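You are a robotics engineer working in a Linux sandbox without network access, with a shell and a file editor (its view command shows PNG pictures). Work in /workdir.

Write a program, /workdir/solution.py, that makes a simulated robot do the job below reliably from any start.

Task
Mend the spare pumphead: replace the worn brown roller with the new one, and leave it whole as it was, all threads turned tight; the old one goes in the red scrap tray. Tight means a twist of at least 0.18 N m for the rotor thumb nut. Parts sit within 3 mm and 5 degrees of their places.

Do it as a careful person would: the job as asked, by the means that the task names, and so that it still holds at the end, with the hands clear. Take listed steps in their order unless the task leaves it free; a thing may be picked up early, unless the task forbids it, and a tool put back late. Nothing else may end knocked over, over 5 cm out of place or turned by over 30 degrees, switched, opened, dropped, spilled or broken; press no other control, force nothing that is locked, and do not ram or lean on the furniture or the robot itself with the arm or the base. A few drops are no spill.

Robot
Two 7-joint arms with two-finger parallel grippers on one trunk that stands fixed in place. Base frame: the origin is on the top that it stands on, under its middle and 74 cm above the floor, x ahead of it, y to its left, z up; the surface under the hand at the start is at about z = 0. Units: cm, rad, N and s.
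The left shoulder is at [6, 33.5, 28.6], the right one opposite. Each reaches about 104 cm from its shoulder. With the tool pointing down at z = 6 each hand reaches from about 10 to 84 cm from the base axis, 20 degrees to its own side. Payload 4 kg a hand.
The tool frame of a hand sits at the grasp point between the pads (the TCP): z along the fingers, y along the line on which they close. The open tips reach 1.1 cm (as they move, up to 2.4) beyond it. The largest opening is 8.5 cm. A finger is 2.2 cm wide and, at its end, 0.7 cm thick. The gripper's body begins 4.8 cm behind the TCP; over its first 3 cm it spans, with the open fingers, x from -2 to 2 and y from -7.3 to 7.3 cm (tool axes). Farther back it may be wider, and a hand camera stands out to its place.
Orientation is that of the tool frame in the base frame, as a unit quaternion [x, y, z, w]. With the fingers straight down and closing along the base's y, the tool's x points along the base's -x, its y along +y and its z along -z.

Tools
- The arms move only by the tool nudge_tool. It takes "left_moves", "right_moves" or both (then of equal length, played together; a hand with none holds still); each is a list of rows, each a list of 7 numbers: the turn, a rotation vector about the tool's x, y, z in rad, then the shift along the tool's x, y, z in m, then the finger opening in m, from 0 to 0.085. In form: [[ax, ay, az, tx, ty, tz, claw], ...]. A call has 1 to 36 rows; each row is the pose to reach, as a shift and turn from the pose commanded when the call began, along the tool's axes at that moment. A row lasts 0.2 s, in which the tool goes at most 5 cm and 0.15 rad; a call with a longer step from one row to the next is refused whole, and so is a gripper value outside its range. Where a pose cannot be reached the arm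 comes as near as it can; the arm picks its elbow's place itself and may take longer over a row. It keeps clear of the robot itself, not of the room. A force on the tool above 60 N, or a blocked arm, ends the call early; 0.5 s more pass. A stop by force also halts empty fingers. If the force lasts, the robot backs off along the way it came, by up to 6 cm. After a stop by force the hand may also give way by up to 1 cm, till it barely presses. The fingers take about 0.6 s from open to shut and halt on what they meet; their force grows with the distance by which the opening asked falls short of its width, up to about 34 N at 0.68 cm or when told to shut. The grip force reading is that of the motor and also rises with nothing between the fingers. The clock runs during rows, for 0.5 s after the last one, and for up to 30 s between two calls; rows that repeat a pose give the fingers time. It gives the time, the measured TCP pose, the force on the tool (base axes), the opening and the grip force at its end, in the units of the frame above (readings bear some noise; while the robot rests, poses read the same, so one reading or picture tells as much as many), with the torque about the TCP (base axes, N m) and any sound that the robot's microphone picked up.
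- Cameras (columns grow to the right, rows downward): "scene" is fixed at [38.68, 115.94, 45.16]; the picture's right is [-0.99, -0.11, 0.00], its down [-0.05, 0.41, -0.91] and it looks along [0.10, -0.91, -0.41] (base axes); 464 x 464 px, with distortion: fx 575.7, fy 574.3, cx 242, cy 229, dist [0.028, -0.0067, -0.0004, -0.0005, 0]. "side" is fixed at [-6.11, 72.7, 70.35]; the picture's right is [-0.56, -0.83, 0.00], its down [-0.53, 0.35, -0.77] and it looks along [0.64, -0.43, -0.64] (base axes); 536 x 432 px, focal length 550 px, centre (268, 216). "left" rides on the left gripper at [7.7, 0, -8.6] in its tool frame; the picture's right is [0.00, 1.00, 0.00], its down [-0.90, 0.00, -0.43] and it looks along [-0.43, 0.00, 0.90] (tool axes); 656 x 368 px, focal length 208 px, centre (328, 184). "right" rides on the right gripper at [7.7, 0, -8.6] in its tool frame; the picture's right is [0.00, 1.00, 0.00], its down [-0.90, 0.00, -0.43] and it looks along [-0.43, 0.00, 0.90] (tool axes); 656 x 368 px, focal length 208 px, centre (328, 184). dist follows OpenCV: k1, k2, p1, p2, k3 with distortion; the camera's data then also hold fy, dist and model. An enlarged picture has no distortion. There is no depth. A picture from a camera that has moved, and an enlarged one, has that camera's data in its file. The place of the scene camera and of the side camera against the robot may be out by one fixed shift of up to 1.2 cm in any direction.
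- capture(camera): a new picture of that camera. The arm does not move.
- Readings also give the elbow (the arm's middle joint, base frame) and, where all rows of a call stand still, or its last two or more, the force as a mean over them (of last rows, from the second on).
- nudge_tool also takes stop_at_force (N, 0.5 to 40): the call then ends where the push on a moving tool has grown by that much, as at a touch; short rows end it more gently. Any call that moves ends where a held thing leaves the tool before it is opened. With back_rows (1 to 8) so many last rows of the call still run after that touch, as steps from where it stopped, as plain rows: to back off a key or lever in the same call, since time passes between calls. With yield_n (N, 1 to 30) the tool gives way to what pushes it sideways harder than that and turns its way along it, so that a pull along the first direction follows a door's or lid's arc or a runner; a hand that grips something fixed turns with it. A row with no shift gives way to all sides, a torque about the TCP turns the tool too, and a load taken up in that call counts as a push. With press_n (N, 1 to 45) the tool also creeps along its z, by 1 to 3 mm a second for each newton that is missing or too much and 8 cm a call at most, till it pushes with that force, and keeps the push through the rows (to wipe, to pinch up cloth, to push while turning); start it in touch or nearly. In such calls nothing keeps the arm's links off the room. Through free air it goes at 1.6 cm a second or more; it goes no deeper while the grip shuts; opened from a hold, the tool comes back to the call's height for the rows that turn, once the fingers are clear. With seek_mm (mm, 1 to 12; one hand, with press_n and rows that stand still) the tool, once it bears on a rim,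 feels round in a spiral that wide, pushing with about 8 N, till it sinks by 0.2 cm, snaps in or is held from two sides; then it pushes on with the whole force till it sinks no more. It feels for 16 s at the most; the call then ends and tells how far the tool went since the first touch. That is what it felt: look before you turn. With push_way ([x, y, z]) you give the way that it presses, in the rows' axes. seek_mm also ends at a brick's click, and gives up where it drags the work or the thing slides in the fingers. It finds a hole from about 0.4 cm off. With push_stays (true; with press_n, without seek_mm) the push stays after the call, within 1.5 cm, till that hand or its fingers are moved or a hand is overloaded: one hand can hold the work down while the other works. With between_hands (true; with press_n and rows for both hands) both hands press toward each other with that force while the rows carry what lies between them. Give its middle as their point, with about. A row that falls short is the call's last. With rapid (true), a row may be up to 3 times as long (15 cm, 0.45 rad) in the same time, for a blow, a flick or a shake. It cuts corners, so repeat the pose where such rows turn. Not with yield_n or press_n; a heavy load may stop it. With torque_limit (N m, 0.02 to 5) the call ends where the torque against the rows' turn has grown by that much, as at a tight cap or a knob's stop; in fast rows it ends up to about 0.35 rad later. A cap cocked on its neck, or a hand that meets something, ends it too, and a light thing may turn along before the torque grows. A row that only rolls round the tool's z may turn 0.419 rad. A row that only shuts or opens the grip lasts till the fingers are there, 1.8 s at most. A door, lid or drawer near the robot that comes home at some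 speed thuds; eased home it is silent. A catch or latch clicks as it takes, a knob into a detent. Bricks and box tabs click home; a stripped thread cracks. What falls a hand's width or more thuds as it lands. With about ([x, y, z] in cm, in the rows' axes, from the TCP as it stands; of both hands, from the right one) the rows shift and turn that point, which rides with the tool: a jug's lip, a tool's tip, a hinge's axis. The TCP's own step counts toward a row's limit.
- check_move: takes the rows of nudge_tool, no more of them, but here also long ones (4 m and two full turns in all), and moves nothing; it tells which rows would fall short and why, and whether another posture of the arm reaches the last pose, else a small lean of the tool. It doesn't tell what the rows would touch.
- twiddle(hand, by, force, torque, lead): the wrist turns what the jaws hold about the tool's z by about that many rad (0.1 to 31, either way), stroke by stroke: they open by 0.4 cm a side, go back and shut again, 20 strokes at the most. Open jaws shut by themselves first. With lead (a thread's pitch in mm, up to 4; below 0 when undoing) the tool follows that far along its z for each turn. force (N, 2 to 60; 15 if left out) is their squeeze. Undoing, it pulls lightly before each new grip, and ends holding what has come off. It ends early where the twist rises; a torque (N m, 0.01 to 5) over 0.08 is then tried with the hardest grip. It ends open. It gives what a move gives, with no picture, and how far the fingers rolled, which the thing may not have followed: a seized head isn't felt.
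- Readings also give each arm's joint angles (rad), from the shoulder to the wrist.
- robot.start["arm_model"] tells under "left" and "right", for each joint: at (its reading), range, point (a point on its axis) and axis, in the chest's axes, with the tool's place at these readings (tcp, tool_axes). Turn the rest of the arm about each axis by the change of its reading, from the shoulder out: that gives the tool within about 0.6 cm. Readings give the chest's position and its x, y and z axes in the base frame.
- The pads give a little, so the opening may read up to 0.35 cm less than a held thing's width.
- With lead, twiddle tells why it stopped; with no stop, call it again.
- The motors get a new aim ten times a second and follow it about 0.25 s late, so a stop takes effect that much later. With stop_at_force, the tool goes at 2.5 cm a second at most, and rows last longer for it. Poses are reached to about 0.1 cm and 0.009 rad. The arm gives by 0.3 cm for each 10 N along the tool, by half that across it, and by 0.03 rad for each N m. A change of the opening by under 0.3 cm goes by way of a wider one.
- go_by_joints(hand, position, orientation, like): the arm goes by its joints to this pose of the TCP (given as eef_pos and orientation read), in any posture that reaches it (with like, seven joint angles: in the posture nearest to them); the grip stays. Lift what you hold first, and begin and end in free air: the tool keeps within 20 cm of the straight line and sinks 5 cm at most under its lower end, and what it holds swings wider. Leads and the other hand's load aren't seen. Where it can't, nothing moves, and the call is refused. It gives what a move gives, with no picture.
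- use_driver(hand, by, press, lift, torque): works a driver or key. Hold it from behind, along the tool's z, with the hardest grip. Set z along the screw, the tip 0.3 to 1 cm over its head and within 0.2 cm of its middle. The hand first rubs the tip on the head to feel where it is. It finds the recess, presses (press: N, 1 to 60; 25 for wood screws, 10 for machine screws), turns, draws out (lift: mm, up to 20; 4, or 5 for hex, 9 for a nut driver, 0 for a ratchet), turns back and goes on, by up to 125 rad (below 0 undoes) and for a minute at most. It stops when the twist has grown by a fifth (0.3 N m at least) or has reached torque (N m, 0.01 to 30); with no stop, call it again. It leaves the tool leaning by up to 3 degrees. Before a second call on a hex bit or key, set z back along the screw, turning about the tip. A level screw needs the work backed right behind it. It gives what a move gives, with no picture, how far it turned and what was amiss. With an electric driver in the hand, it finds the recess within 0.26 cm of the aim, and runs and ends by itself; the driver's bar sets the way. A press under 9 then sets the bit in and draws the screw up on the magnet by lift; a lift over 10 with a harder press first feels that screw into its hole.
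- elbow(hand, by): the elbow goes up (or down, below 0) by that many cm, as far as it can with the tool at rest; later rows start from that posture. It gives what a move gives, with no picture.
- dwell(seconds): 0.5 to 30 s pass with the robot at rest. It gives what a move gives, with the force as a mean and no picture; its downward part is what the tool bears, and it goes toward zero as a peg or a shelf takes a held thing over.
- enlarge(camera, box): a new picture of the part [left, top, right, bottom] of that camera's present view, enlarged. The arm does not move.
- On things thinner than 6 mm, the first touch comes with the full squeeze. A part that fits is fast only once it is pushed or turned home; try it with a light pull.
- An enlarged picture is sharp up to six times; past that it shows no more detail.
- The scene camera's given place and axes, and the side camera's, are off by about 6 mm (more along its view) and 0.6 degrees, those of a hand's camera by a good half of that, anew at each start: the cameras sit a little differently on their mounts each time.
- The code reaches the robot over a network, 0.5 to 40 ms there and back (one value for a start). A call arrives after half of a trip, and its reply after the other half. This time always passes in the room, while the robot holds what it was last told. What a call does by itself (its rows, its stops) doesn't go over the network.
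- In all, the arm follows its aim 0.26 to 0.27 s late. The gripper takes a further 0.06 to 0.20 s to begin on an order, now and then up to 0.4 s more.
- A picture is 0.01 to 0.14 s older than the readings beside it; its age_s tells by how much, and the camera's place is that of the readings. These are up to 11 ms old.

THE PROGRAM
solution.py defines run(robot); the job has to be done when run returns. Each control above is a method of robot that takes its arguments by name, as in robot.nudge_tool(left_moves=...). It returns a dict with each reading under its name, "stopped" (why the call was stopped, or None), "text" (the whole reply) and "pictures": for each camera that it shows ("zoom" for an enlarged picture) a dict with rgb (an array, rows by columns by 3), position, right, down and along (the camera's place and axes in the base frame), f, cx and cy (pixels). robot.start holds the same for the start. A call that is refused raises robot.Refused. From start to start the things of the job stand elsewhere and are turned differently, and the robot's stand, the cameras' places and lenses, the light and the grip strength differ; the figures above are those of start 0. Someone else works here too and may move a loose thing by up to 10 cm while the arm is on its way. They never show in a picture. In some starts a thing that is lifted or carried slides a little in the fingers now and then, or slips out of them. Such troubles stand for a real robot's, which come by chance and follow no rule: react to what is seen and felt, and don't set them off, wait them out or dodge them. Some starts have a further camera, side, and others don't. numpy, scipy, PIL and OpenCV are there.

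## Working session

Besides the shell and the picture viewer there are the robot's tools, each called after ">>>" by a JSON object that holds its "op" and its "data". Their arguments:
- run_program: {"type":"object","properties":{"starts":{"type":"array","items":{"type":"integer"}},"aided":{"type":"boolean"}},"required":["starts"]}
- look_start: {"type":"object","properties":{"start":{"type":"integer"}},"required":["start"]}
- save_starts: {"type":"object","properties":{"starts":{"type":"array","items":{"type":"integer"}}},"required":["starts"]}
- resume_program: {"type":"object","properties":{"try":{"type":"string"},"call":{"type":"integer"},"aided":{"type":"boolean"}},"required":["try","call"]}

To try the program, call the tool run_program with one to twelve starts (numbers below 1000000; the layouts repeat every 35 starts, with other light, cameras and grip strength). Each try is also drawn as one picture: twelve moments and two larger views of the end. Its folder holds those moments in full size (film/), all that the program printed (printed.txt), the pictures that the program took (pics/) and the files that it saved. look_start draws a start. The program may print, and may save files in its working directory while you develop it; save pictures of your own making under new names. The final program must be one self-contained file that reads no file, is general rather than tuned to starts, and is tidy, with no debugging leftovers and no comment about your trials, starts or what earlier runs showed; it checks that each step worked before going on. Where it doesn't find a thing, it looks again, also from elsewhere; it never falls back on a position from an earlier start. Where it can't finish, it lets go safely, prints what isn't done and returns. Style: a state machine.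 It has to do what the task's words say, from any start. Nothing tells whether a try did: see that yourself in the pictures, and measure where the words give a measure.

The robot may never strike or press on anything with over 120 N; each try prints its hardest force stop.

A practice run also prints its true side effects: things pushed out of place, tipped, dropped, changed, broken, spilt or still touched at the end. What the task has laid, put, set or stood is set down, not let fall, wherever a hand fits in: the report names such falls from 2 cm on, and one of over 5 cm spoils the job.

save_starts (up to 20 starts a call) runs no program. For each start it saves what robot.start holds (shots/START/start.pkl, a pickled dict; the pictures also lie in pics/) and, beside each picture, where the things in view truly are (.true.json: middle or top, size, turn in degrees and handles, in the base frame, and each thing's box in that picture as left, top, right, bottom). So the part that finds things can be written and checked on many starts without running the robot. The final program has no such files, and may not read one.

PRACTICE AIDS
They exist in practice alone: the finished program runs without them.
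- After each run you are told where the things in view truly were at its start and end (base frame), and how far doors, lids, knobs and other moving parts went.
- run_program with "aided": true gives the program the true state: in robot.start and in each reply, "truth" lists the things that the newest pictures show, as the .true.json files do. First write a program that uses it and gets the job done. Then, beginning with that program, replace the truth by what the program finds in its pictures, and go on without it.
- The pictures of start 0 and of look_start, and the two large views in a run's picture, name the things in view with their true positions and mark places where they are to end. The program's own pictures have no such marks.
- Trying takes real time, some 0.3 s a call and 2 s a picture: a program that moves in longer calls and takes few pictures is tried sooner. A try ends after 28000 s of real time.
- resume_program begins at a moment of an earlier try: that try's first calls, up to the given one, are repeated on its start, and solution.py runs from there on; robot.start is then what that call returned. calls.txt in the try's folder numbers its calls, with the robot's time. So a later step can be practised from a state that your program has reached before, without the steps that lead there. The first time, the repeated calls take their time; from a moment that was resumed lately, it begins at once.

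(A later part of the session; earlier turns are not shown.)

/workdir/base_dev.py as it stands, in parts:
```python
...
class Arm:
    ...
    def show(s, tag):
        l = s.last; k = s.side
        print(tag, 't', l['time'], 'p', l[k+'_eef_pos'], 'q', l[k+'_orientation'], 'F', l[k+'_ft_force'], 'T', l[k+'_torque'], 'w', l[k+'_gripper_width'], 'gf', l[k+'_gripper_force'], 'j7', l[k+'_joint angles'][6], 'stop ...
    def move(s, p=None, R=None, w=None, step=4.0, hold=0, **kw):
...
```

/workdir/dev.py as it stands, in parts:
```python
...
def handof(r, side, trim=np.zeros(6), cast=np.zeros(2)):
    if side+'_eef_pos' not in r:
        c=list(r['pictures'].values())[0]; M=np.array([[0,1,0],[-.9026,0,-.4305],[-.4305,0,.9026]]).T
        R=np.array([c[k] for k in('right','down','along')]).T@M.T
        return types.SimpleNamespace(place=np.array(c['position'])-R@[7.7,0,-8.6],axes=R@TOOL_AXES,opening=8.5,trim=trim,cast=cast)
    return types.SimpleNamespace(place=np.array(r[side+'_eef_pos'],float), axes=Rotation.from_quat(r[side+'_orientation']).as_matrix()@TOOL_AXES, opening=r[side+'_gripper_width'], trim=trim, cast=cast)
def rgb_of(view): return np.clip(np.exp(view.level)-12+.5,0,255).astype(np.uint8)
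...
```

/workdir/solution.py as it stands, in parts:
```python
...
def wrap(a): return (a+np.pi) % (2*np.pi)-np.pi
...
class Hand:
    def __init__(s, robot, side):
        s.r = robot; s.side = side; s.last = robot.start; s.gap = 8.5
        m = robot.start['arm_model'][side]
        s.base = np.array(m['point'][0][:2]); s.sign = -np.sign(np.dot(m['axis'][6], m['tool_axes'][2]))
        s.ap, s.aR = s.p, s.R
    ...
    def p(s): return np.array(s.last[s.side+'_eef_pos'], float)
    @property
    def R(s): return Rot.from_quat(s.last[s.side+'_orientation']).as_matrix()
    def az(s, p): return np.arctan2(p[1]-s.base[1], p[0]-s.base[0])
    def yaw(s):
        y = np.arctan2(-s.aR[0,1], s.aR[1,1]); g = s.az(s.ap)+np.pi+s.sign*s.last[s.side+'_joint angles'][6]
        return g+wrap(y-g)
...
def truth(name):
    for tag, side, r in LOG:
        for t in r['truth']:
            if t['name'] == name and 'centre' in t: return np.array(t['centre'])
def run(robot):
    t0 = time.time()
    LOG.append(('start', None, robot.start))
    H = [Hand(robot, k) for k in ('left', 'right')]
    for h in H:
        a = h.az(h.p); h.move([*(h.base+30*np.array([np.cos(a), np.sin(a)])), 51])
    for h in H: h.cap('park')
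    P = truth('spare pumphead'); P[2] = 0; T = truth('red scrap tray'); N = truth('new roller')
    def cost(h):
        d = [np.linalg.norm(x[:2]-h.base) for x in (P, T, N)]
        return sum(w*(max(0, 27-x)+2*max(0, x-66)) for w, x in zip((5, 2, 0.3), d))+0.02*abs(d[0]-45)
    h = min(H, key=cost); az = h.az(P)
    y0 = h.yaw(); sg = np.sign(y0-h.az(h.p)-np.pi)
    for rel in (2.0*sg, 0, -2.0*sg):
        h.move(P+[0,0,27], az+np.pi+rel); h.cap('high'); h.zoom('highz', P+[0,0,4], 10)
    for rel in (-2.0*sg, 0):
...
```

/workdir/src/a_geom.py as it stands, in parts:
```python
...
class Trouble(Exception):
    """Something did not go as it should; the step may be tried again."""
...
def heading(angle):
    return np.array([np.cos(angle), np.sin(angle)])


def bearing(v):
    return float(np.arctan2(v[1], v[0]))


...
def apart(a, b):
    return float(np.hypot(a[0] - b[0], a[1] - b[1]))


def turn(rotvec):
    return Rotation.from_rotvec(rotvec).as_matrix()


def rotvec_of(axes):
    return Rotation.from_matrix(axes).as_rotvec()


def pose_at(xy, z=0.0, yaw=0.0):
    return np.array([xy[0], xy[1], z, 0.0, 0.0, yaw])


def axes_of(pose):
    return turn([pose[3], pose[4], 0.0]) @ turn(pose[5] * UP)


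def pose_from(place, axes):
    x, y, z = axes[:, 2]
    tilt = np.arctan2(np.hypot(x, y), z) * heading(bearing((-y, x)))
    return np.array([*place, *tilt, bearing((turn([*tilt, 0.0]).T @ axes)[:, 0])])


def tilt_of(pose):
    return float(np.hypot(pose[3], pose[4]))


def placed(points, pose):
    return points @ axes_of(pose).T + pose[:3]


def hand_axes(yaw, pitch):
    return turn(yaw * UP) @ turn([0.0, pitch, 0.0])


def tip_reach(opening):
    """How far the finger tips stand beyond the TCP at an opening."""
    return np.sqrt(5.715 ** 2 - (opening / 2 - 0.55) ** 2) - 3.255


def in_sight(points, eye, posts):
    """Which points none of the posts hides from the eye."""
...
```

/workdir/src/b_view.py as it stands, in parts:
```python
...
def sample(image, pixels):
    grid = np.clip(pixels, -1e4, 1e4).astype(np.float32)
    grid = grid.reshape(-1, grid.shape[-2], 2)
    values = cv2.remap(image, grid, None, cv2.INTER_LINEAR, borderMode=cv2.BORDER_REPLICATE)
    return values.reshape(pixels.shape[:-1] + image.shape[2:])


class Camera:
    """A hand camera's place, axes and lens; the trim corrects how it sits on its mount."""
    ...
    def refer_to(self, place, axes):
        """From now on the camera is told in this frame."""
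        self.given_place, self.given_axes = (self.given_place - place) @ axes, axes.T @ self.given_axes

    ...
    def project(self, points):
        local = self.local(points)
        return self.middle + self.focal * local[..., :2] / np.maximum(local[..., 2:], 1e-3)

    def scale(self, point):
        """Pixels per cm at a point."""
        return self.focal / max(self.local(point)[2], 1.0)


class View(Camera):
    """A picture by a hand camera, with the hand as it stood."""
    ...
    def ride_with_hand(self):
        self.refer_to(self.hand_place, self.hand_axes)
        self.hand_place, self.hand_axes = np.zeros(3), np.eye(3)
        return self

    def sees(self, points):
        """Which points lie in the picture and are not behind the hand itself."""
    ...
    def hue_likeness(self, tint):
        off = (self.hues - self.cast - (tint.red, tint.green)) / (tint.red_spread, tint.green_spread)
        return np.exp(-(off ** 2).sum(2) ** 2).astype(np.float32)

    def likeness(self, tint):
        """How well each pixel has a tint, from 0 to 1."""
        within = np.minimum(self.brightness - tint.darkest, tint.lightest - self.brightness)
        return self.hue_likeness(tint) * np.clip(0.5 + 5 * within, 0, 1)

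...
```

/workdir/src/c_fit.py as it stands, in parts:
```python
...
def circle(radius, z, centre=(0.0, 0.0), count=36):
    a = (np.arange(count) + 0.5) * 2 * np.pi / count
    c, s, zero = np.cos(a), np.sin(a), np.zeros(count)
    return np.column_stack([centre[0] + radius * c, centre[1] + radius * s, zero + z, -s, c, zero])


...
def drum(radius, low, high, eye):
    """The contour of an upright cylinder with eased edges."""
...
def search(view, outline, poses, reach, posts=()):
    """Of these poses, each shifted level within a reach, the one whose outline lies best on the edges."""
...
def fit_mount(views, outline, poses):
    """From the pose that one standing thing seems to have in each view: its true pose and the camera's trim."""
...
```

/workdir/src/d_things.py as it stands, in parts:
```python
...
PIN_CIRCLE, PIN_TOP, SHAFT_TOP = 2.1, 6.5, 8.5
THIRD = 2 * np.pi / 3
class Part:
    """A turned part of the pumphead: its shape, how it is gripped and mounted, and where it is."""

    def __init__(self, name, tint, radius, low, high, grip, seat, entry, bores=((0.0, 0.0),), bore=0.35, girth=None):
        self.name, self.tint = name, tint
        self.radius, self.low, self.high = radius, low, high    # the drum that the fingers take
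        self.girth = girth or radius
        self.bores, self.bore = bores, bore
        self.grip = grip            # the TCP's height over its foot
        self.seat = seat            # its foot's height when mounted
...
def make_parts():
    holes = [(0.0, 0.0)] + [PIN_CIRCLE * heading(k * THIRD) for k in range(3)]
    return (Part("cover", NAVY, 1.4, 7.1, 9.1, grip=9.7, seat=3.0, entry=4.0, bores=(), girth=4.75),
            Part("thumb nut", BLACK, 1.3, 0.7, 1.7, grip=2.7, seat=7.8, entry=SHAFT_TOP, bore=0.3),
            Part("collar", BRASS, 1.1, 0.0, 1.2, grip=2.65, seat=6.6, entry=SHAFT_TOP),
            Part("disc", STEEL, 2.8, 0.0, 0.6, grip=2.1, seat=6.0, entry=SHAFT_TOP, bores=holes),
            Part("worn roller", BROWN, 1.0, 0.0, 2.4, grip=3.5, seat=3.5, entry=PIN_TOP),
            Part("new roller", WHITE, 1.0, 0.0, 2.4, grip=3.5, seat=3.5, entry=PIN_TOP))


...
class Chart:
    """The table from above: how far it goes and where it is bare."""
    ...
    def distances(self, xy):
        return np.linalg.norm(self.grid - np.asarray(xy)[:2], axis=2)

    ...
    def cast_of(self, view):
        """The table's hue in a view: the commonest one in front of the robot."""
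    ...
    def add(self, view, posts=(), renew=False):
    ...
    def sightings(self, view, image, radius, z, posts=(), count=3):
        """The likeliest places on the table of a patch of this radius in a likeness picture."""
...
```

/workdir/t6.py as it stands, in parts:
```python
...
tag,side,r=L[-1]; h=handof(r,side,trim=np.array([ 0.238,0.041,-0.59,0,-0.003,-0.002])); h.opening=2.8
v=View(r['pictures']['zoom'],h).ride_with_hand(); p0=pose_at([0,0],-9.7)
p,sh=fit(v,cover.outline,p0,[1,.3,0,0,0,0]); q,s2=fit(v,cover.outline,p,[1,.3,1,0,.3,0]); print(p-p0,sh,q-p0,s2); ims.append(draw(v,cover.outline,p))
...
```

View /workdir/view/b.png

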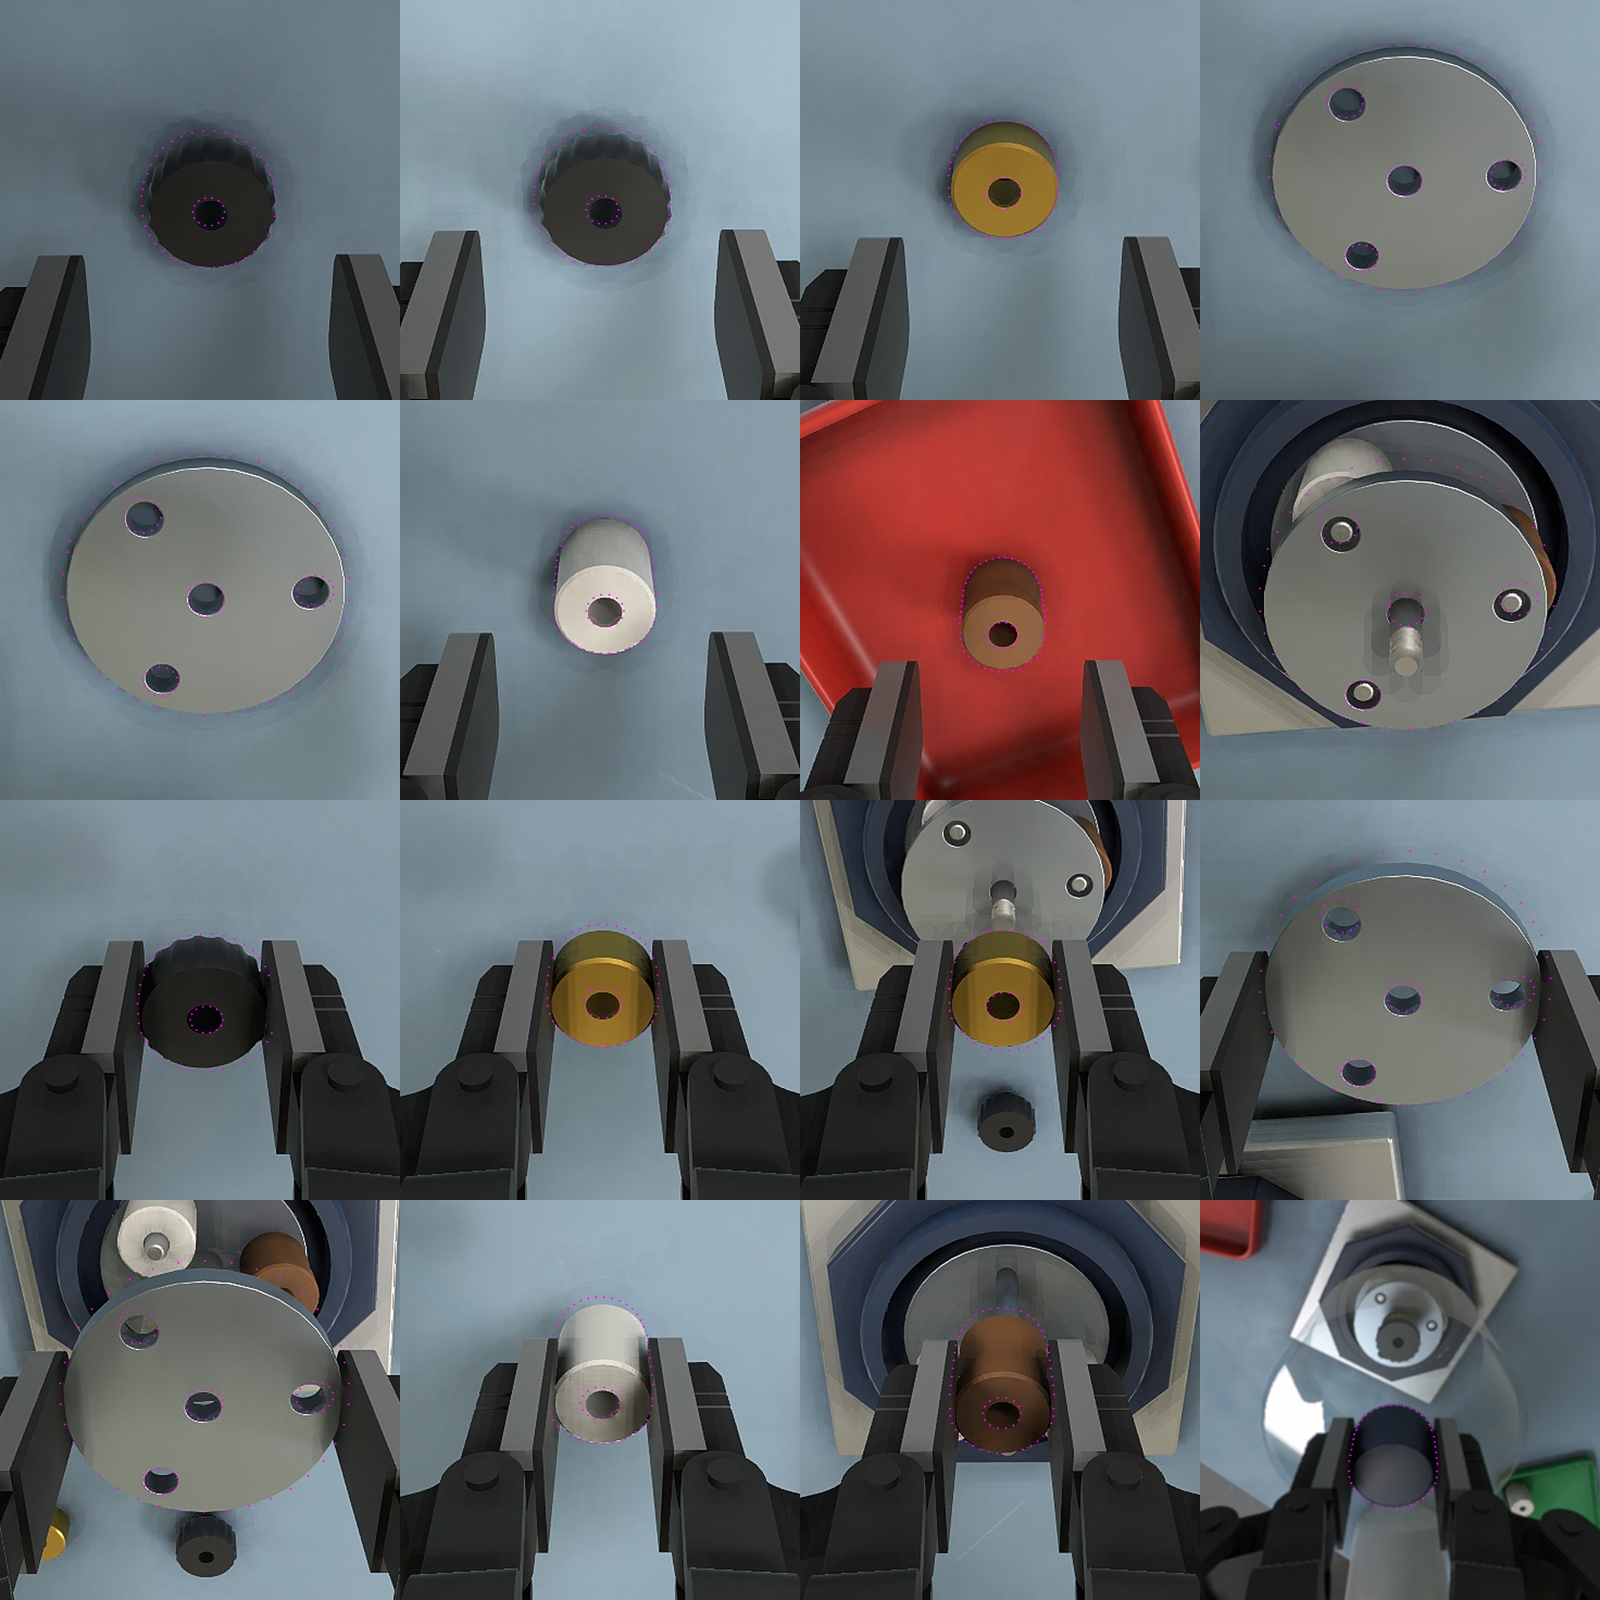

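```bash
cd /workdir; sed -i 's/Part("thumb nut", BLACK, 1.3, 0.7/Part("thumb nut", BLACK, 1.26, 0.7/' src/d_things.py
cat > src/e_hand.py <<'EOF'
# ---------------------------------------------------------------- the hands

TRAVEL = 16.0       # the TCP's height on the way, with nothing tall in the fingers
MAX_TWIST = 2.45    # how far the wrist is turned either way from its middle


def raised(stance, by):
    return stance + [0, 0, by, 0, 0]


def hand_balls(opening):
    """The hand as balls [x, y, z, radius] in its own frame: fingers, links, body, camera, wrist."""
    half, tip = opening / 2, tip_reach(opening)
    side = np.array([[-0.6, half + 0.4, 0.5 - tip, 0.5], [0.6, half + 0.4, 0.5 - tip, 0.5], [0, half + 0.6, 2 - tip, 1.1],
                     [0, half + 1.5, 5.2 - tip, 1.9], [0, 5.4, 7.5, 2.0], [-6, 2.5, 16, 2.5]])
    return np.vstack([side, side * [1, -1, 1, 1], [-8.3, 0, 10.1, 2.3], [3.7, 0, 10.5, 2.3],
                      [[0, 0, z, 4.6] for z in (11, 18, 25, 32)]])


def clearance(stance, opening, posts):
    """The least gap between the hand and the posts."""
    balls = hand_balls(opening)
    centres = (stance[:3] + balls[:, :3] @ hand_axes(*stance[3:]).T)[:, None]
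    posts = np.array(posts)
    beside = np.maximum(np.linalg.norm(centres[..., :2] - posts[:, :2], axis=2) - posts[:, 2], 0)
    return float((np.hypot(beside, np.maximum(centres[..., 2] - posts[:, 4], 0)) - balls[:, 3:]).min())


class Hand:
    """One arm with its gripper and camera."""

    def __init__(self, robot, side):
        self.robot, self.side, self.reading = robot, side, robot.start
        model = robot.start["arm_model"][side]
        self.shoulder = at(model["point"][0], model["point"][1][2]) + robot.start["chest position"]
        self.wrist_sense = -np.sign(np.dot(model["axis"][6], model["tool_axes"][2]))
        self.aim = self.place, self.axes    # the pose that the arm is believed to be told
        self.gap = 8.5                      # the opening that the fingers are told
        self.camera = Camera(robot.start["pictures"][side])
        self.camera.refer_to(self.place, self.axes)
        self.trim, self.cast, self.calibrated = np.zeros(6), None, False
        _, azimuth, _, twist, _ = self.polar_now()
        self.rest = self.from_polar([30.0, azimuth, 51.0, np.clip(twist, -2.6, 2.6), 0.0])

    def read(self, name):
        return np.array(self.reading[f"{self.side}_{name}"], float)

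    @property
    def place(self):
        return self.read("eef_pos")

    @property
    def axes(self):
        return Rotation.from_quat(self.read("orientation")).as_matrix() @ TOOL_AXES

    @property
    def opening(self):
        return float(self.read("gripper_width"))

    @property
    def stance(self):
        place, axes = self.aim
        return np.array([*place, bearing((axes[1, 1], -axes[0, 1])), np.arctan2(-axes[2, 0], axes[2, 2])])

    # Ways are laid out as [radius, azimuth, z, twist, pitch] round the shoulder,
    # so that they keep their distance from it and the wrist stays within its range.

    def polar(self, stance):
        azimuth = bearing(stance[:3] - self.shoulder)
        return np.array([apart(stance, self.shoulder), azimuth, stance[2], wrap(stance[3] - azimuth - np.pi), stance[4]])

    def polar_now(self):
        polar, wrist = self.polar(self.stance), self.wrist_sense * self.read("joint angles")[6]
        polar[3] = wrist + wrap(polar[3] - wrist)
        return polar

    def from_polar(self, polar):
        radius, azimuth, z, twist, pitch = polar
        return np.array([*(self.shoulder[:2] + radius * heading(azimuth)), z, twist + azimuth + np.pi, pitch])

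    def over(self, xy, z, twist=None):
        """An upright stance as near over a place as the arm easily gets."""
        twist = np.clip(self.polar_now()[3], -2.0, 2.0) if twist is None else twist
        offset = np.asarray(xy)[:2] - self.shoulder[:2]
        return self.from_polar([np.clip(np.linalg.norm(offset), 23, 62), bearing(offset), z, twist, 0.0])

    def spans(self, stance):
        """Whether the wrist's distance from the shoulder and its twist are within the arm's range."""
        wrist = stance[:3] + 31 * hand_axes(*stance[3:])[:, 2]
        return 24.8 < np.linalg.norm(wrist - self.shoulder) < 71.5 and abs(self.polar(stance)[3]) <= MAX_TWIST + 0.01

    def route(self, stances, pace, turn_pace=0.13):
        corners, poses = [self.polar_now()] + [self.polar(stance) for stance in stances], []
        for a, b in zip(corners, corners[1:]):
            d = b - a
            length, angle = np.linalg.norm([d[0], d[1] * max(a[0], b[0]), d[2]]), np.hypot(d[1] + d[3], d[4])
            for share in np.linspace(0, 1, int(max(length / pace, angle / turn_pace)) + 2)[1:]:
                stance = self.from_polar(a + share * d)
                poses.append((stance[:3], hand_axes(*stance[3:])))
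        return poses

    def way_over(self, stance, height):
        """The corners of a way up to a height and across, ending over a stance."""
        here, there = self.stance, at(stance, max(stance[2], height))
        return [raised(here, height - here[2])] * int(here[2] < height - 1) + [np.array([*there, *stance[3:]])]

    def rows(self, poses):
        place, tool = self.aim[0], self.aim[1] @ TOOL_AXES
        rows, last = [], np.zeros(3)
        for there, axes in poses:
            short = rotvec_of(tool.T @ axes @ TOOL_AXES)
            long = short * (1 - 2 * np.pi / (np.linalg.norm(short) + 1e-9))
            last = long if np.linalg.norm(long - last) < np.linalg.norm(short - last) - 1 else short
            rows.append([*last.tolist(), *((there - place) @ tool / 100).tolist(), self.gap / 100])
        return {f"{self.side}_moves": rows}

    def can_reach(self, stance, height):
        poses = self.route(self.way_over(stance, height) + [stance], 14.0, 0.45)
        return "short" not in self.robot.check_move(**self.rows(poses[-36:]))["text"]

    def take_reading(self, reading):
        self.reading, self.aim = reading, None
        self.aim = self.place, self.axes
        return reading["stopped"]

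    def play(self, poses, **options):
        """Runs rows through these poses; gives why the call was stopped, if it was."""
        stopped = self.take_reading(self.robot.nudge_tool(**self.rows(poses), **options))
        if not stopped and "press_n" not in options and np.linalg.norm(self.place - poses[-1][0]) < 1.0:
            self.aim = poses[-1]
        return stopped

    def go(self, *stances, pace=3.5):
        """A move through free air. Half of what it misses by is taken as a bias and made up for in the next."""
        poses = self.route(stances, pace)
        for first in range(0, len(poses), 22):
            place, axes = poses[first:first + 22][-1]
            stopped = self.play(poses[first:first + 22])
            miss, turned = self.place - place, rotvec_of(self.axes @ axes.T)
            if stopped or np.linalg.norm(miss) > 1.0 or np.linalg.norm(turned) > 0.08:
                self.aim = self.place, self.axes
                raise Trouble(f"the {self.side} hand did not get to its place ({stopped or 'it fell short'})")
        self.aim = place + 0.5 * miss, turn(0.4 * turned) @ axes

    def travel(self, stance, height=TRAVEL):
        self.go(*self.way_over(stance, height))
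        out, elbow = heading(bearing(self.place - self.shoulder)), self.read("elbow") - self.shoulder
        if abs(out[0] * elbow[1] - out[1] * elbow[0]) > 15:
            self.take_reading(self.robot.elbow(hand=self.side, by=15))

    def settle(self, stance):
        for _ in range(3):
            self.go(stance, pace=1.5)
            if np.linalg.norm(self.place - stance[:3]) < 0.07:
                return

    def feel(self, rise, pace, force):
        """A move straight up or down that ends at a touch; tells whether it was ended."""
        place, axes = self.aim
        heights = np.linspace(0, rise, min(int(abs(rise) / pace), 35) + 2)[1:]
        return bool(self.play([(place + z * UP, axes) for z in heights], stop_at_force=force))

    def seek(self, width_mm):
        """Presses down and feels round for the hole."""
        down = -UP @ self.aim[1] @ TOOL_AXES
        self.play([self.aim] * 4, press_n=8, seek_mm=width_mm, push_way=down.tolist())

    def set_fingers(self, gap):
        self.gap = gap
        self.play([self.aim] * 2)

    def twiddle(self, **options):
        stopped = self.take_reading(self.robot.twiddle(hand=self.side, **options))
        self.gap = 0.0 if self.read("gripper_force") > 5 else self.opening
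        return stopped or ""

    def park(self):
        if np.linalg.norm(self.place - self.rest[:3]) > 1.0:
            self.travel(self.rest, 24.0)

    def look(self):
        return View(self.robot.capture(camera=self.side)["pictures"][self.side], self)

    def look_at(self, point, half):
        """An enlarged picture of what lies within half of a point."""
        local, size = (point - self.place) @ self.axes, self.camera.size
        reach = np.clip(half * self.camera.scale(local), 30, size[1] / 2)
        middle = np.clip(self.camera.project(local), reach, size - reach)
        box = [int(v) for v in (*(middle - reach), *(middle + reach))]
        return View(self.robot.enlarge(camera=self.side, box=box)["pictures"]["zoom"], self)


EOF
cat > src/f_scene.py <<'EOF'
# ---------------------------------------------------------------- what is known of the bench

class Bench:
    """Where the things are, and the looks that tell it."""

    def __init__(self, hands):
        self.hands, self.chart = hands, Chart()
        self.cover, self.nut, self.collar, self.disc, self.worn, self.new = self.parts = make_parts()
        self.head = None            # the pumphead's pose
        self.scrap = None           # the middles of the red and the green tray
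        self.spares = None

    def robot_posts(self):
        return [Post(*hand.shoulder[:2], 5.5, 0, 45) for hand in self.hands] + [Post(0, 0, 5.5, 0, 60)]

    def head_posts(self, margin=0.0):
        steps = ((9.0, 1.0), (5.7, 4.0), (3.1, 6.6), (0.3, SHAFT_TOP)) if self.head is not None else ()
        return [Post(*self.head[:2], radius + margin, 0, top) for radius, top in steps]

    def tray_posts(self):
        return [Post(*xy, radius, 0, top) for xy, radius, top in ((self.scrap, 7.8, 2.8), (self.spares, 6.7, 1.2))
                if xy is not None]

    def part_posts(self, but=None, margin=0.0):
        return [post for part in self.parts if part is not but and part.pose is not None
                for post in part.posts(part.pose, margin)]

    def obstacles(self, but=None):
        return self.robot_posts() + self.head_posts() + self.tray_posts() + self.part_posts(but)

    def floor(self, xy):
        """The height of what a loose part stands on at a place."""
        in_tray = any(tray is not None and apart(xy, tray) < 5.5 for tray in (self.scrap, self.spares))
        return 0.4 if in_tray else 0.0

    def seat_of(self, part):
        return pose_from(placed(part.home[:3], self.head), axes_of(self.head) @ axes_of(part.home))

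    def place_head(self, pose):
        self.head = pose
        for part in self.parts:
            if part.mounted:
                part.pose = self.seat_of(part)

    def set_mounted(self, part, home=None):
        part.home = part.home if home is None else home
        part.mounted, part.pose = True, self.seat_of(part)

    def free_spot(self, part, hands):
        """A bare place for a part, near the pumphead, with room for the fingers and easy to reach."""
        chart = self.chart
        free = chart.bare & chart.top
        for post in self.obstacles(but=part):
            free &= chart.distances(post) > post.radius + 6 * (post.high > 20)
        room = chart.room(free) - part.girth
        cost = chart.distances(self.head) + 4 * np.maximum(7 - room, 0) + 1000 * (room < 2.5)
        cost += 2 * np.maximum(14 - chart.room(chart.top), 0)
        for hand in hands:
            radius = chart.distances(hand.shoulder)
            cost += 3 * np.maximum(np.abs(radius - 46) - 14, 0) + 1000 * (np.abs(radius - 47) > 21)
        if cost.min() > 1000:
            raise Trouble(f"there is no room to set the {part.name} down")
        return chart.grid[np.unravel_index(cost.argmin(), cost.shape)]

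    def overview(self, hand, posts=()):
        view = hand.look()
        if hand.cast is None:
            view.cast = hand.cast = self.chart.cast_of(view)
        self.chart.add(view, self.robot_posts() + self.head_posts() + self.part_posts() + list(posts),
                       renew=self.head is not None and view.place[2] < 45)
        return view

    def see_head(self, hand, poses, reach, posts=()):
        """A close look for the pumphead near one of these poses."""
        view = hand.look_at(poses[0][:3] + 2 * UP, 8.5 + reach)
        posts = list(posts) + [Post(*poses[0][:2], 1.5, 7.0, 12.1 if self.cover.mounted else 9.5)]
        pose = search(view, body_outline, poses, reach, posts)
        pose, share = fit(view, body_outline, pose, [1, 1, 0 if hand.calibrated else 0.5, 0, 0, 0.1], posts, 0.3)
        return pose if share > 0.5 else None

    def spot_head(self, hand, view):
        other = 1 - view.likeness(TABLE) - view.hue_likeness(RED) - view.hue_likeness(GREEN)
        yaw = 0.0 if self.head is None else self.head[5]
        for xy in self.chart.sightings(view, other, 6.0, 1.5, self.robot_posts()):
            pose = self.see_head(hand, [pose_at(xy, 0, yaw + a) for a in np.linspace(-0.75, 0.75, 16)], 3.0)
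            if pose is not None:
                return pose_at(pose, 0.0, pose[5])
        return None

    def spot_tray(self, view, tint, posts=()):
        places = self.chart.sightings(view, view.likeness(tint), 5.0, 1.0, posts, count=1)
        return places[0] if places else None

    def judge(self, view, part, poses, reach, spread, posts=()):
        """Fits a part near one of these poses. Gives the pose, and how well outline and colour bear it out."""
        spread = np.array(spread, float)
        if len(part.bores) < 2:
            spread[5] = 0.0
        pose, share = fit(view, part.outline, search(view, part.outline, poses, reach, posts), spread, posts)
        body = placed(circle(0.6 * part.radius, part.high - 0.2, count=24)[:, :3], pose)
        body = body[view.sees(body) & in_sight(body, view.place, posts)]
        colour = sample(view.hue_likeness(part.tint), view.project(body)).mean() if len(body) > 4 else 0.0
        return pose, share * min(1.0, 0.3 + 2 * colour)

    def resting_poses(self, part, xy):
        """The ways in which a part can stand or lie at a place, in groups of one kind each."""
        floor, yaw = self.floor(xy), 0.0 if part.pose is None else part.pose[5]
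        if part is self.disc:
            return [[pose_at(xy, floor, yaw + a) for a in np.linspace(-1, 1, 15)]]
        groups = [[pose_at(xy, floor, yaw)]]
        if part is self.nut:
            groups.append([np.array([*xy[:2], floor + part.high, np.pi, 0.0, 0.0])])
        headings = np.arange(0, 2 * np.pi if part.low else np.pi, np.pi / 10)
        lying = [np.array([0, 0, 0, *(np.pi / 2 * heading(a)), 0.0]) for a in headings]
        groups.append([pose + [*(at(xy, floor + part.radius) - part.middle(pose)), 0, 0, 0] for pose in lying])
        return groups

    def see_part(self, hand, part, groups, reach):
        """A close look for a part near these groups of poses. Gives its pose, or None."""
        view = hand.look_at(part.middle(groups[0][0]), part.radius + reach + 1.5)
        best, best_score = None, 0.55
        for poses in groups:
            tilt = 0.2 if 0.3 < tilt_of(poses[0]) < 2.8 else 0.0
            pose, score = self.judge(view, part, poses, reach, [1, 1, 0.03 if hand.calibrated else 0.5, tilt, tilt, 0.2])
            if score > best_score:
                best, best_score = pose + [0, 0, poses[0][2] - pose[2], 0, 0, 0], score + 0.03
        return best

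    def spot_part(self, hand, view, part):
        posts = self.robot_posts() + self.head_posts(0.5) + self.part_posts(part, 0.5)
        for xy in self.chart.sightings(view, view.likeness(part.tint), part.radius, (part.low + part.high) / 2, posts):
            pose = self.see_part(hand, part, self.resting_poses(part, xy), 1.5)
            if pose is not None:
                return pose
        return None


EOF
cat > src/g_job.py <<'EOF'
# ---------------------------------------------------------------- the job

TIGHT = 0.26        # N m, with a margin over the 0.18 that is asked for
APPROACH = 3.0      # how far over its goal a hand stops to look and to slow down
ASIDE, SCRAP, MOUNT = "set aside", "put in the scrap tray", "mounted"


class Job:
    """The state machine: each state is a method that gives the next one."""

    def __init__(self, robot):
        self.robot = robot
        self.hands = [Hand(robot, side) for side in ("left", "right")]
        self.bench = b = Bench(self.hands)
        self.main = self.hand = self.hands[0]       # the hand that does the job, and the one in use
        self.steps = [(part, ASIDE) for part in (b.cover, b.nut, b.collar, b.disc)] + [(b.worn, SCRAP)]
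        self.steps += [(part, MOUNT) for part in (b.new, b.disc, b.collar, b.nut, b.cover)]
        self.hold = None                            # the held part's pose in the hand's frame
        self.troubles = self.regrips = 0

    @property
    def part(self):
        return self.steps[0][0]

    @property
    def goal(self):
        return self.steps[0][1]

    def run(self):
        state = self.survey
        while state:
            try:
                state = state()
            except (Trouble, self.robot.Refused) as trouble:
                print(f"{state.__name__}: {trouble}")
                self.troubles += 1
                if state == self.give_up:
                    return
                state = self.recover if self.troubles < 8 else self.give_up

    # ---- helpers

    def use(self, hand):
        if hand is not self.hand:
            self.hand.park()
        self.hand = hand

    def height(self):
        """The TCP's height on the way, so that what it holds clears everything."""
        return TRAVEL if self.hold is None else max(TRAVEL, 12.0 - self.hold[2])

    def vantages(self, near):
        """Moves the hands from one place to look from to the next."""
        main = self.main
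        stops = [] if near is None else [(main, main.over(near, 25.0, twist)) for twist in (None, 1.6, -1.6)]
        stops += [(hand, hand.rest) for hand in sorted(self.hands, key=lambda hand: hand is not main)]
        yield from self.visit(stops)
        chart = self.bench.chart
        inland = chart.grid[::50, ::50][chart.room(chart.top)[::50, ::50] > 8]
        for hand in self.hands:
            yield from self.visit([(hand, hand.over(xy, 30.0, 0.0)) for xy in inland
                                   if xy[0] > 15 and 20 < apart(xy, hand.shoulder) < 60])

    def visit(self, stops):
        for hand, stance in stops:
            self.use(hand)
            if hand.can_reach(stance, self.height()):
                hand.travel(stance, self.height())
                yield hand, self.bench.overview(hand)

    def look_around(self, name, spot, near=None):
        for hand, view in self.vantages(near):
            found = spot(hand, view)
            if found is not None:
                return found
        self.troubles += 3
        raise Trouble(f"the {name} is nowhere to be seen")

    def choose(self, options, opening):
        """Of options (cost, hand, stance), the stance that is cheapest, clear of everything and in reach."""
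        posts, ranked = self.bench.obstacles(but=self.part), []
        for cost, hand, stance in options:
            if hand.spans(stance):
                twist = hand.polar(stance)[3]
                cost += 3 * max(2 - clearance(stance, opening, posts), 0) ** 2 + 2 * max(abs(twist) - 1.9, 0)
                ranked.append((cost + 0.2 * abs(twist - hand.polar_now()[3]), hand, stance))
        ranked.sort(key=lambda option: option[0])
        for hand in dict.fromkeys(option[1] for option in ranked):
            self.use(hand)
            for stance in [option[2] for option in ranked if option[1] is hand][:30]:
                if hand.can_reach(stance, self.height()):
                    return stance
        raise Trouble(f"the place of the {self.part.name} is out of reach")

    def grip_stance(self, pose, yaw, pitch):
        """The stance that takes the part, at this pose, by the middle of its drum."""
        part = self.part
        middle, along = part.middle(pose), hand_axes(yaw, pitch)[:, 2]
        back = part.grip - (part.low + part.high) / 2
        place = middle + back * along
        if pitch or tilt_of(pose) > 0.3:
            lowest = tip_reach(2 * part.radius) * np.cos(pitch) + 1.1 * abs(np.sin(pitch))
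            place[2] = max(place[2], self.bench.floor(middle) + 0.25 + lowest)
        return np.array([*place, yaw, pitch])

    def carry_stance(self, foot, yaw):
        """The stance with this yaw that stands the held part upright with its foot at a place."""
        pitch = float(np.clip(-self.hold[4], -0.8, 0.8))
        return np.array([*(foot - hand_axes(yaw, pitch) @ self.hold[:3]), yaw, pitch])

    def held_pose(self):
        return pose_from(self.hand.place + self.hand.axes @ self.hold[:3], self.hand.axes @ axes_of(self.hold))

    def held_posts(self):
        return [] if self.hold is None else self.part.posts(self.held_pose(), 0.3)[-1:]

    def holding(self):
        return self.hand.gap == 0 and abs(self.hand.opening - 2 * self.part.radius) < 0.45

    def take_hold(self):
        hand, part = self.hand, self.part
        self.hold = pose_from((part.pose[:3] - hand.place) @ hand.axes, hand.axes.T @ axes_of(part.pose))
        self.hold[1] = 0.0

    def let_go(self, rise):
        self.part.pose, self.hold = self.held_pose(), None
        self.hand.set_fingers(2 * self.part.radius + 1.4)
        self.hand.feel(rise, 0.5, 10)

    def check_hold(self):
        """Looks how the part sits in the fingers, since it may have slid."""
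        part, hand, bench = self.part, self.hand, self.bench
        if not self.holding():
            raise Trouble(f"the {part.name} has left the fingers")
        view = hand.look_at(part.middle(self.held_pose()), part.radius + 2.2).ride_with_hand()
        loose = 0.03 if hand.calibrated else 0.5
        pose, score = bench.judge(view, part, [self.hold], 0.2, [0.5, 0.2, loose, 0, 0.005, 0.1])
        middle, trials = part.middle(self.hold), []
        for pitch in np.arange(-0.45, 0.5, 0.15):
            trial = pose_from(self.hold[:3], turn([0, pitch, 0]) @ axes_of(self.hold))
            trials += [trial + [*(middle - part.middle(trial) - drop * UP), 0, 0, 0] for drop in (0.0, 0.5)]
        slid, slid_score = bench.judge(view, part, trials, 0.8, [0.7, 0.2, 0.7, 0, 0.2, 0.2])
        if slid_score > max(score + 0.08, 0.55):
            pose, score = slid, slid_score
        if score > 0.45:
            self.hold = pose

    def check_head(self):
        """Looks whether the pumphead is still where it was; tells whether it is."""
        bench = self.bench
        pose = bench.see_head(self.hand, [bench.head], 0.5, self.held_posts())
        if pose is None:
            pose = self.look_around("pumphead", bench.spot_head, bench.head)
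            self.use(self.main)
            bench.place_head(pose)
            return False
        if apart(pose, bench.head) > 0.2 or abs(pose[5] - bench.head[5]) > 0.03:
            bench.place_head(pose)
        return True

    def see_seated(self):
        """Whether the part is seen in its place on the pumphead."""
        part, seat = self.part, self.bench.seat_of(self.part)
        view = self.hand.look_at(part.middle(seat), part.radius + 2.5)
        pose, score = self.bench.judge(view, part, [seat], 0.3, [0.1, 0.1, 0.5, 0, 0, 0.1])
        return score > 0.4 and np.linalg.norm(pose[:3] - seat[:3]) < 0.35

    # ---- states: getting ready

    def survey(self):
        """Finds the pumphead and the trays from high up, and picks the arm that reaches them best."""
        bench = self.bench
        for hand in self.hands:
            hand.park()
        for hand in self.hands:
            bench.overview(hand)
        bench.head = self.look_around("pumphead", bench.spot_head)
        bench.scrap = self.look_around("scrap tray", lambda hand, view: bench.spot_tray(view, RED))
        for part in (bench.cover, bench.nut, bench.collar, bench.disc):
            bench.set_mounted(part, pose_at((0, 0), part.seat))

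        def strain(hand):
            head, tray = (apart(xy, hand.shoulder) for xy in (bench.head, bench.scrap))
            return 0.02 * abs(head - 45) + sum(weight * (max(27 - d, 0) + 2 * max(d - 66, 0))
                                               for weight, d in ((5, head), (2, tray)))

        self.main = min(self.hands, key=strain)
        return self.calibrate

    def calibrate(self):
        """Looks at the pumphead from several sides, which tells its place and how the camera sits."""
        bench, hand = self.bench, self.main
        self.use(hand)
        side, views, poses = np.sign(hand.polar_now()[3]) or 1.0, [], []
        for z, twist in ((27, 2.0), (27, 0.0), (27, -2.0), (17, -2.0), (17, 0.0)):
            hand.travel(hand.over(bench.head, z, side * twist))
            if z > 20:
                spares = bench.spot_tray(bench.overview(hand), GREEN)
                bench.spares = spares if bench.spares is None else bench.spares
            view = hand.look_at(bench.head[:3] + 4 * UP, 9.5)
            pose = search(view, whole_outline, [bench.head + [0, 0, 0, 0, 0, a] for a in (-0.06, 0, 0.06)], 2.5)
            pose, share = fit(view, whole_outline, pose, [1, 1, 1, 0.01, 0.01, 0.1], slack=0.4)
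            if share > 0.5:
                views.append(view)
                poses.append(pose)
        if len(views) < 4 or max(apart(pose, poses[0]) for pose in poses) > 2.5:
            raise Trouble("the pumphead is not seen where it was")
        head, hand.trim = fit_mount(views, whole_outline, poses)
        bench.place_head(head)
        bench.new.pose = self.look_around("new roller", lambda hand, view: bench.spot_part(hand, view, bench.new), head)
        hand.calibrated = True
        return self.next_step

    def next_step(self):
        if not self.steps:
            return self.finish
        if self.part is self.bench.worn and self.part.home is None:
            return self.find_worn
        if self.part.mounted:
            return self.reach_mounted
        return self.hunt if self.part.pose is None else self.reach_loose

    def step_done(self):
        print(f"{self.part.name}: {self.goal}")
        self.steps.pop(0)
        self.troubles = self.regrips = 0
        return self.next_step

    # ---- states: taking a part

    def find_worn(self):
        """Tells by its colour on which pin the worn roller sits."""
        bench, hand = self.bench, self.main
        self.use(hand)
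        angles = bench.disc.home[5] + THIRD * np.arange(3)
        homes = [pose_at(PIN_CIRCLE * heading(a), bench.worn.seat, a) for a in angles]
        hand.travel(hand.over(bench.head, TRAVEL, None if self.troubles == 0 else 1.5 * (-1) ** self.troubles))
        view = hand.look_at(bench.head[:3] + 5 * UP, 5.0)
        tops = np.array([placed(placed(circle(0.7, 2.4)[:, :3], home), bench.head) for home in homes])
        brown = sample(view.hue_likeness(BROWN), view.project(tops)).mean(1)
        if brown.max() < np.median(brown) + 0.25:
            raise Trouble("no roller looks brown")
        bench.new.home = homes[brown.argmax()]
        bench.set_mounted(bench.worn, bench.new.home)
        return self.next_step

    def find_holes(self):
        """Measures how the disc's holes, and so the pins, are turned."""
        bench, disc = self.bench, self.bench.disc
        view = self.hand.look_at(disc.middle(disc.pose), 4.5)
        trials = [disc.pose + [0, 0, 0, 0, 0, a] for a in np.arange(0, THIRD, 0.06)]
        pose, score = bench.judge(view, disc, trials, 0.2, [0.2, 0.2, 0.1, 0, 0, 0.1])
        if score < 0.55:
            raise Trouble("the disc's holes are not to be made out")
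        bench.set_mounted(disc, pose_at((0, 0), disc.seat, pose[5] - bench.head[5]))

    def grip_yaws(self, pose):
        """The hand's yaws for gripping the part upright, each with a cost."""
        bench, part = self.bench, self.part
        if part is bench.disc:
            return [(0.0, pose[5] + k * np.pi / 3) for k in range(6)]
        if part.mounted and part in (bench.worn, bench.new):
            return [(0.0, pose[5] + np.pi), (0.5, pose[5])]
        return [(0.0, yaw) for yaw in self.hand.stance[3] + np.arange(24) * np.pi / 12]

    def reach_mounted(self):
        """Brings the open fingers round a part that sits on the pumphead, and grips it."""
        bench, part, hand = self.bench, self.part, self.main
        self.use(hand)
        hand.gap = 2 * part.radius + 1.4
        hand.travel(hand.over(bench.head, TRAVEL))
        if not self.check_head():
            return self.reach_mounted
        if part is bench.disc:
            self.find_holes()
        stance = self.choose([(cost, hand, self.grip_stance(part.pose, yaw, 0.0))
                              for cost, yaw in self.grip_yaws(part.pose)], hand.gap)
        hand.travel(stance)
        hand.settle(raised(stance, APPROACH + 1.0 * (part is bench.worn)))
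        return self.unscrew if part is bench.nut else self.grip(stance)

    def reach_loose(self):
        """Brings a hand over a loose part, looking twice on the way down, and grips it."""
        bench, part = self.bench, self.part
        lying = tilt_of(part.pose) > 0.3
        if lying:
            ways = self.turning_grips()
        else:
            ways = [(cost + 8 * abs(pitch) + 5 * bool(pitch), yaw, pitch)
                    for cost, yaw in self.grip_yaws(part.pose) for pitch in (0.0, 0.2, -0.2, 0.4, -0.4)]
        opening = min(2 * part.radius + 2.4, 8.2)
        stance = self.choose([(cost + 7 * (hand is not self.main), hand, self.grip_stance(part.pose, yaw, pitch))
                              for hand in self.hands for cost, yaw, pitch in ways], opening)
        hand = self.hand
        hand.gap = opening
        hand.travel(stance)
        for reach in (2.0, 1.0):
            pose = bench.see_part(hand, part, [[part.pose]] if lying else self.resting_upright(), reach)
            if pose is None:
                return self.hunt
            stance[3] += pose[5] - part.pose[5] if part is bench.disc else 0.0
            part.pose, stance = pose, self.grip_stance(pose, *stance[3:])
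            hand.settle(raised(stance, APPROACH))
        return self.grip(stance)

    def resting_upright(self):
        return self.bench.resting_poses(self.part, self.part.pose)[:1]

    def turning_grips(self):
        """Grips (cost, yaw, pitch) of a part that lies or stands on its head, from which it can be turned up."""
        axis = axes_of(self.part.pose)[:, 2]
        if axis[2] < -0.7:
            return [(0.0, yaw, pitch) for yaw in np.arange(24) * np.pi / 12 for pitch in (0.78, -0.78)]
        return [(3 * (0.78 - lean), bearing(axis) + np.pi * (side < 0), side * lean)
                for side in (1, -1) for lean in (0.78, 0.5, 0.2)]

    def grip(self, stance):
        hand, part = self.hand, self.part
        if hand.feel(stance[2] - hand.place[2], 0.4, 6) and hand.place[2] > stance[2] + 0.3:
            raise Trouble(f"the fingers met something over the {part.name}")
        hand.set_fingers(0.0)
        if not self.holding():
            raise Trouble(f"the fingers missed the {part.name}")
        self.take_hold()
        return self.lift

    def turn_nut(self, way, **options):
        """One spell of turning the nut, begun with the open fingers upright and centred on the shaft."""
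        hand, nut = self.hand, self.bench.nut
        z = np.clip(hand.place[2], nut.seat + nut.grip - 0.1, nut.entry + nut.grip - 0.3)
        stance = hand.over(self.bench.head, z, 1.2 * way)
        stance[:2] = self.bench.head[:2]
        hand.settle(stance)
        return hand.twiddle(by=31 * way, lead=1.0 * way, force=25, **options)

    def unscrew(self):
        hand, nut = self.hand, self.bench.nut
        hand.feel(nut.seat + nut.grip - hand.place[2], 0.4, 6)
        for _ in range(6):
            stopped = self.turn_nut(-1, torque=0.6)
            if self.holding():
                nut.pose = pose_at(self.bench.head, nut.entry)
                self.take_hold()
                self.hold[2] = -nut.grip
                return self.lift
            if stopped:
                raise Trouble(f"the nut does not come off ({stopped})")
        raise Trouble("the nut does not come off")

    def lift(self):
        hand, part = self.hand, self.part
        if part.mounted and hand.feel(part.entry - self.held_pose()[2] + 1.0, 0.4, 15) and self.holding():
            self.let_go(APPROACH)
            self.bench.set_mounted(part)
            raise Trouble(f"the {part.name} is stuck")
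        part.mounted, part.pose = False, None
        return self.carry

    def carry(self):
        if not self.holding():
            raise Trouble(f"the {self.part.name} has left the fingers")
        if self.goal == SCRAP:
            return self.scrap
        if self.goal == MOUNT and self.fit_to_mount():
            return self.mount
        return self.set_aside

    def fit_to_mount(self):
        return self.hand is self.main and tilt_of(self.hold) < (0.06 if self.regrips < 4 else 0.3)

    # ---- states: putting a part

    def hover(self, xy):
        """Carries the part over a place, with the hand turned so that it has room below."""
        hand = self.hand
        foot = at(xy, self.bench.floor(xy))
        stance = self.choose([(0.0, hand, self.carry_stance(foot, yaw))
                              for yaw in hand.stance[3] + np.arange(24) * np.pi / 12], 2 * self.part.radius + 1.4)
        hand.travel(stance, self.height())
        return stance[3]

    def set_down(self, xy, yaw):
        """Lowers the part till it touches, and lets go."""
        hand, part = self.hand, self.part
        self.check_hold()
        stance = self.carry_stance(at(xy, self.bench.floor(xy)), yaw)
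        axes = hand_axes(*stance[3:])
        rims = np.vstack([circle(part.girth, z)[:, :3] for z in (0.0, part.high)])
        tips = [[x, 0, -tip_reach(2 * part.radius)] for x in (-1.1, 1.1)]
        stance[2] = self.bench.floor(xy) - (np.vstack([placed(rims, self.hold), tips]) @ axes[2]).min()
        hand.go(raised(stance, APPROACH))
        touched = hand.feel(0.7 - APPROACH, 0.5, 4) or hand.feel(-1.7, 0.12, 3)
        if not self.holding():
            raise Trouble(f"the {part.name} has left the fingers")
        if not touched or hand.place[2] > stance[2] + 1.2:
            self.bench.chart.bare &= self.bench.chart.distances(xy) > 3
            raise Trouble(f"the {part.name} did not touch down where the surface should be")
        self.let_go(APPROACH + 1.0)
        pose = self.bench.see_part(hand, part, self.bench.resting_poses(part, xy), 1.5)
        part.pose = part.pose if pose is None else pose
        return pose is not None

    def set_aside(self):
        """Stands the part on the table, to stay there for a while or to be gripped anew."""
        bench, part, chart = self.bench, self.part, self.bench.chart
        xy = bench.free_spot(part, {self.hand, self.main})
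        yaw = self.hover(xy)
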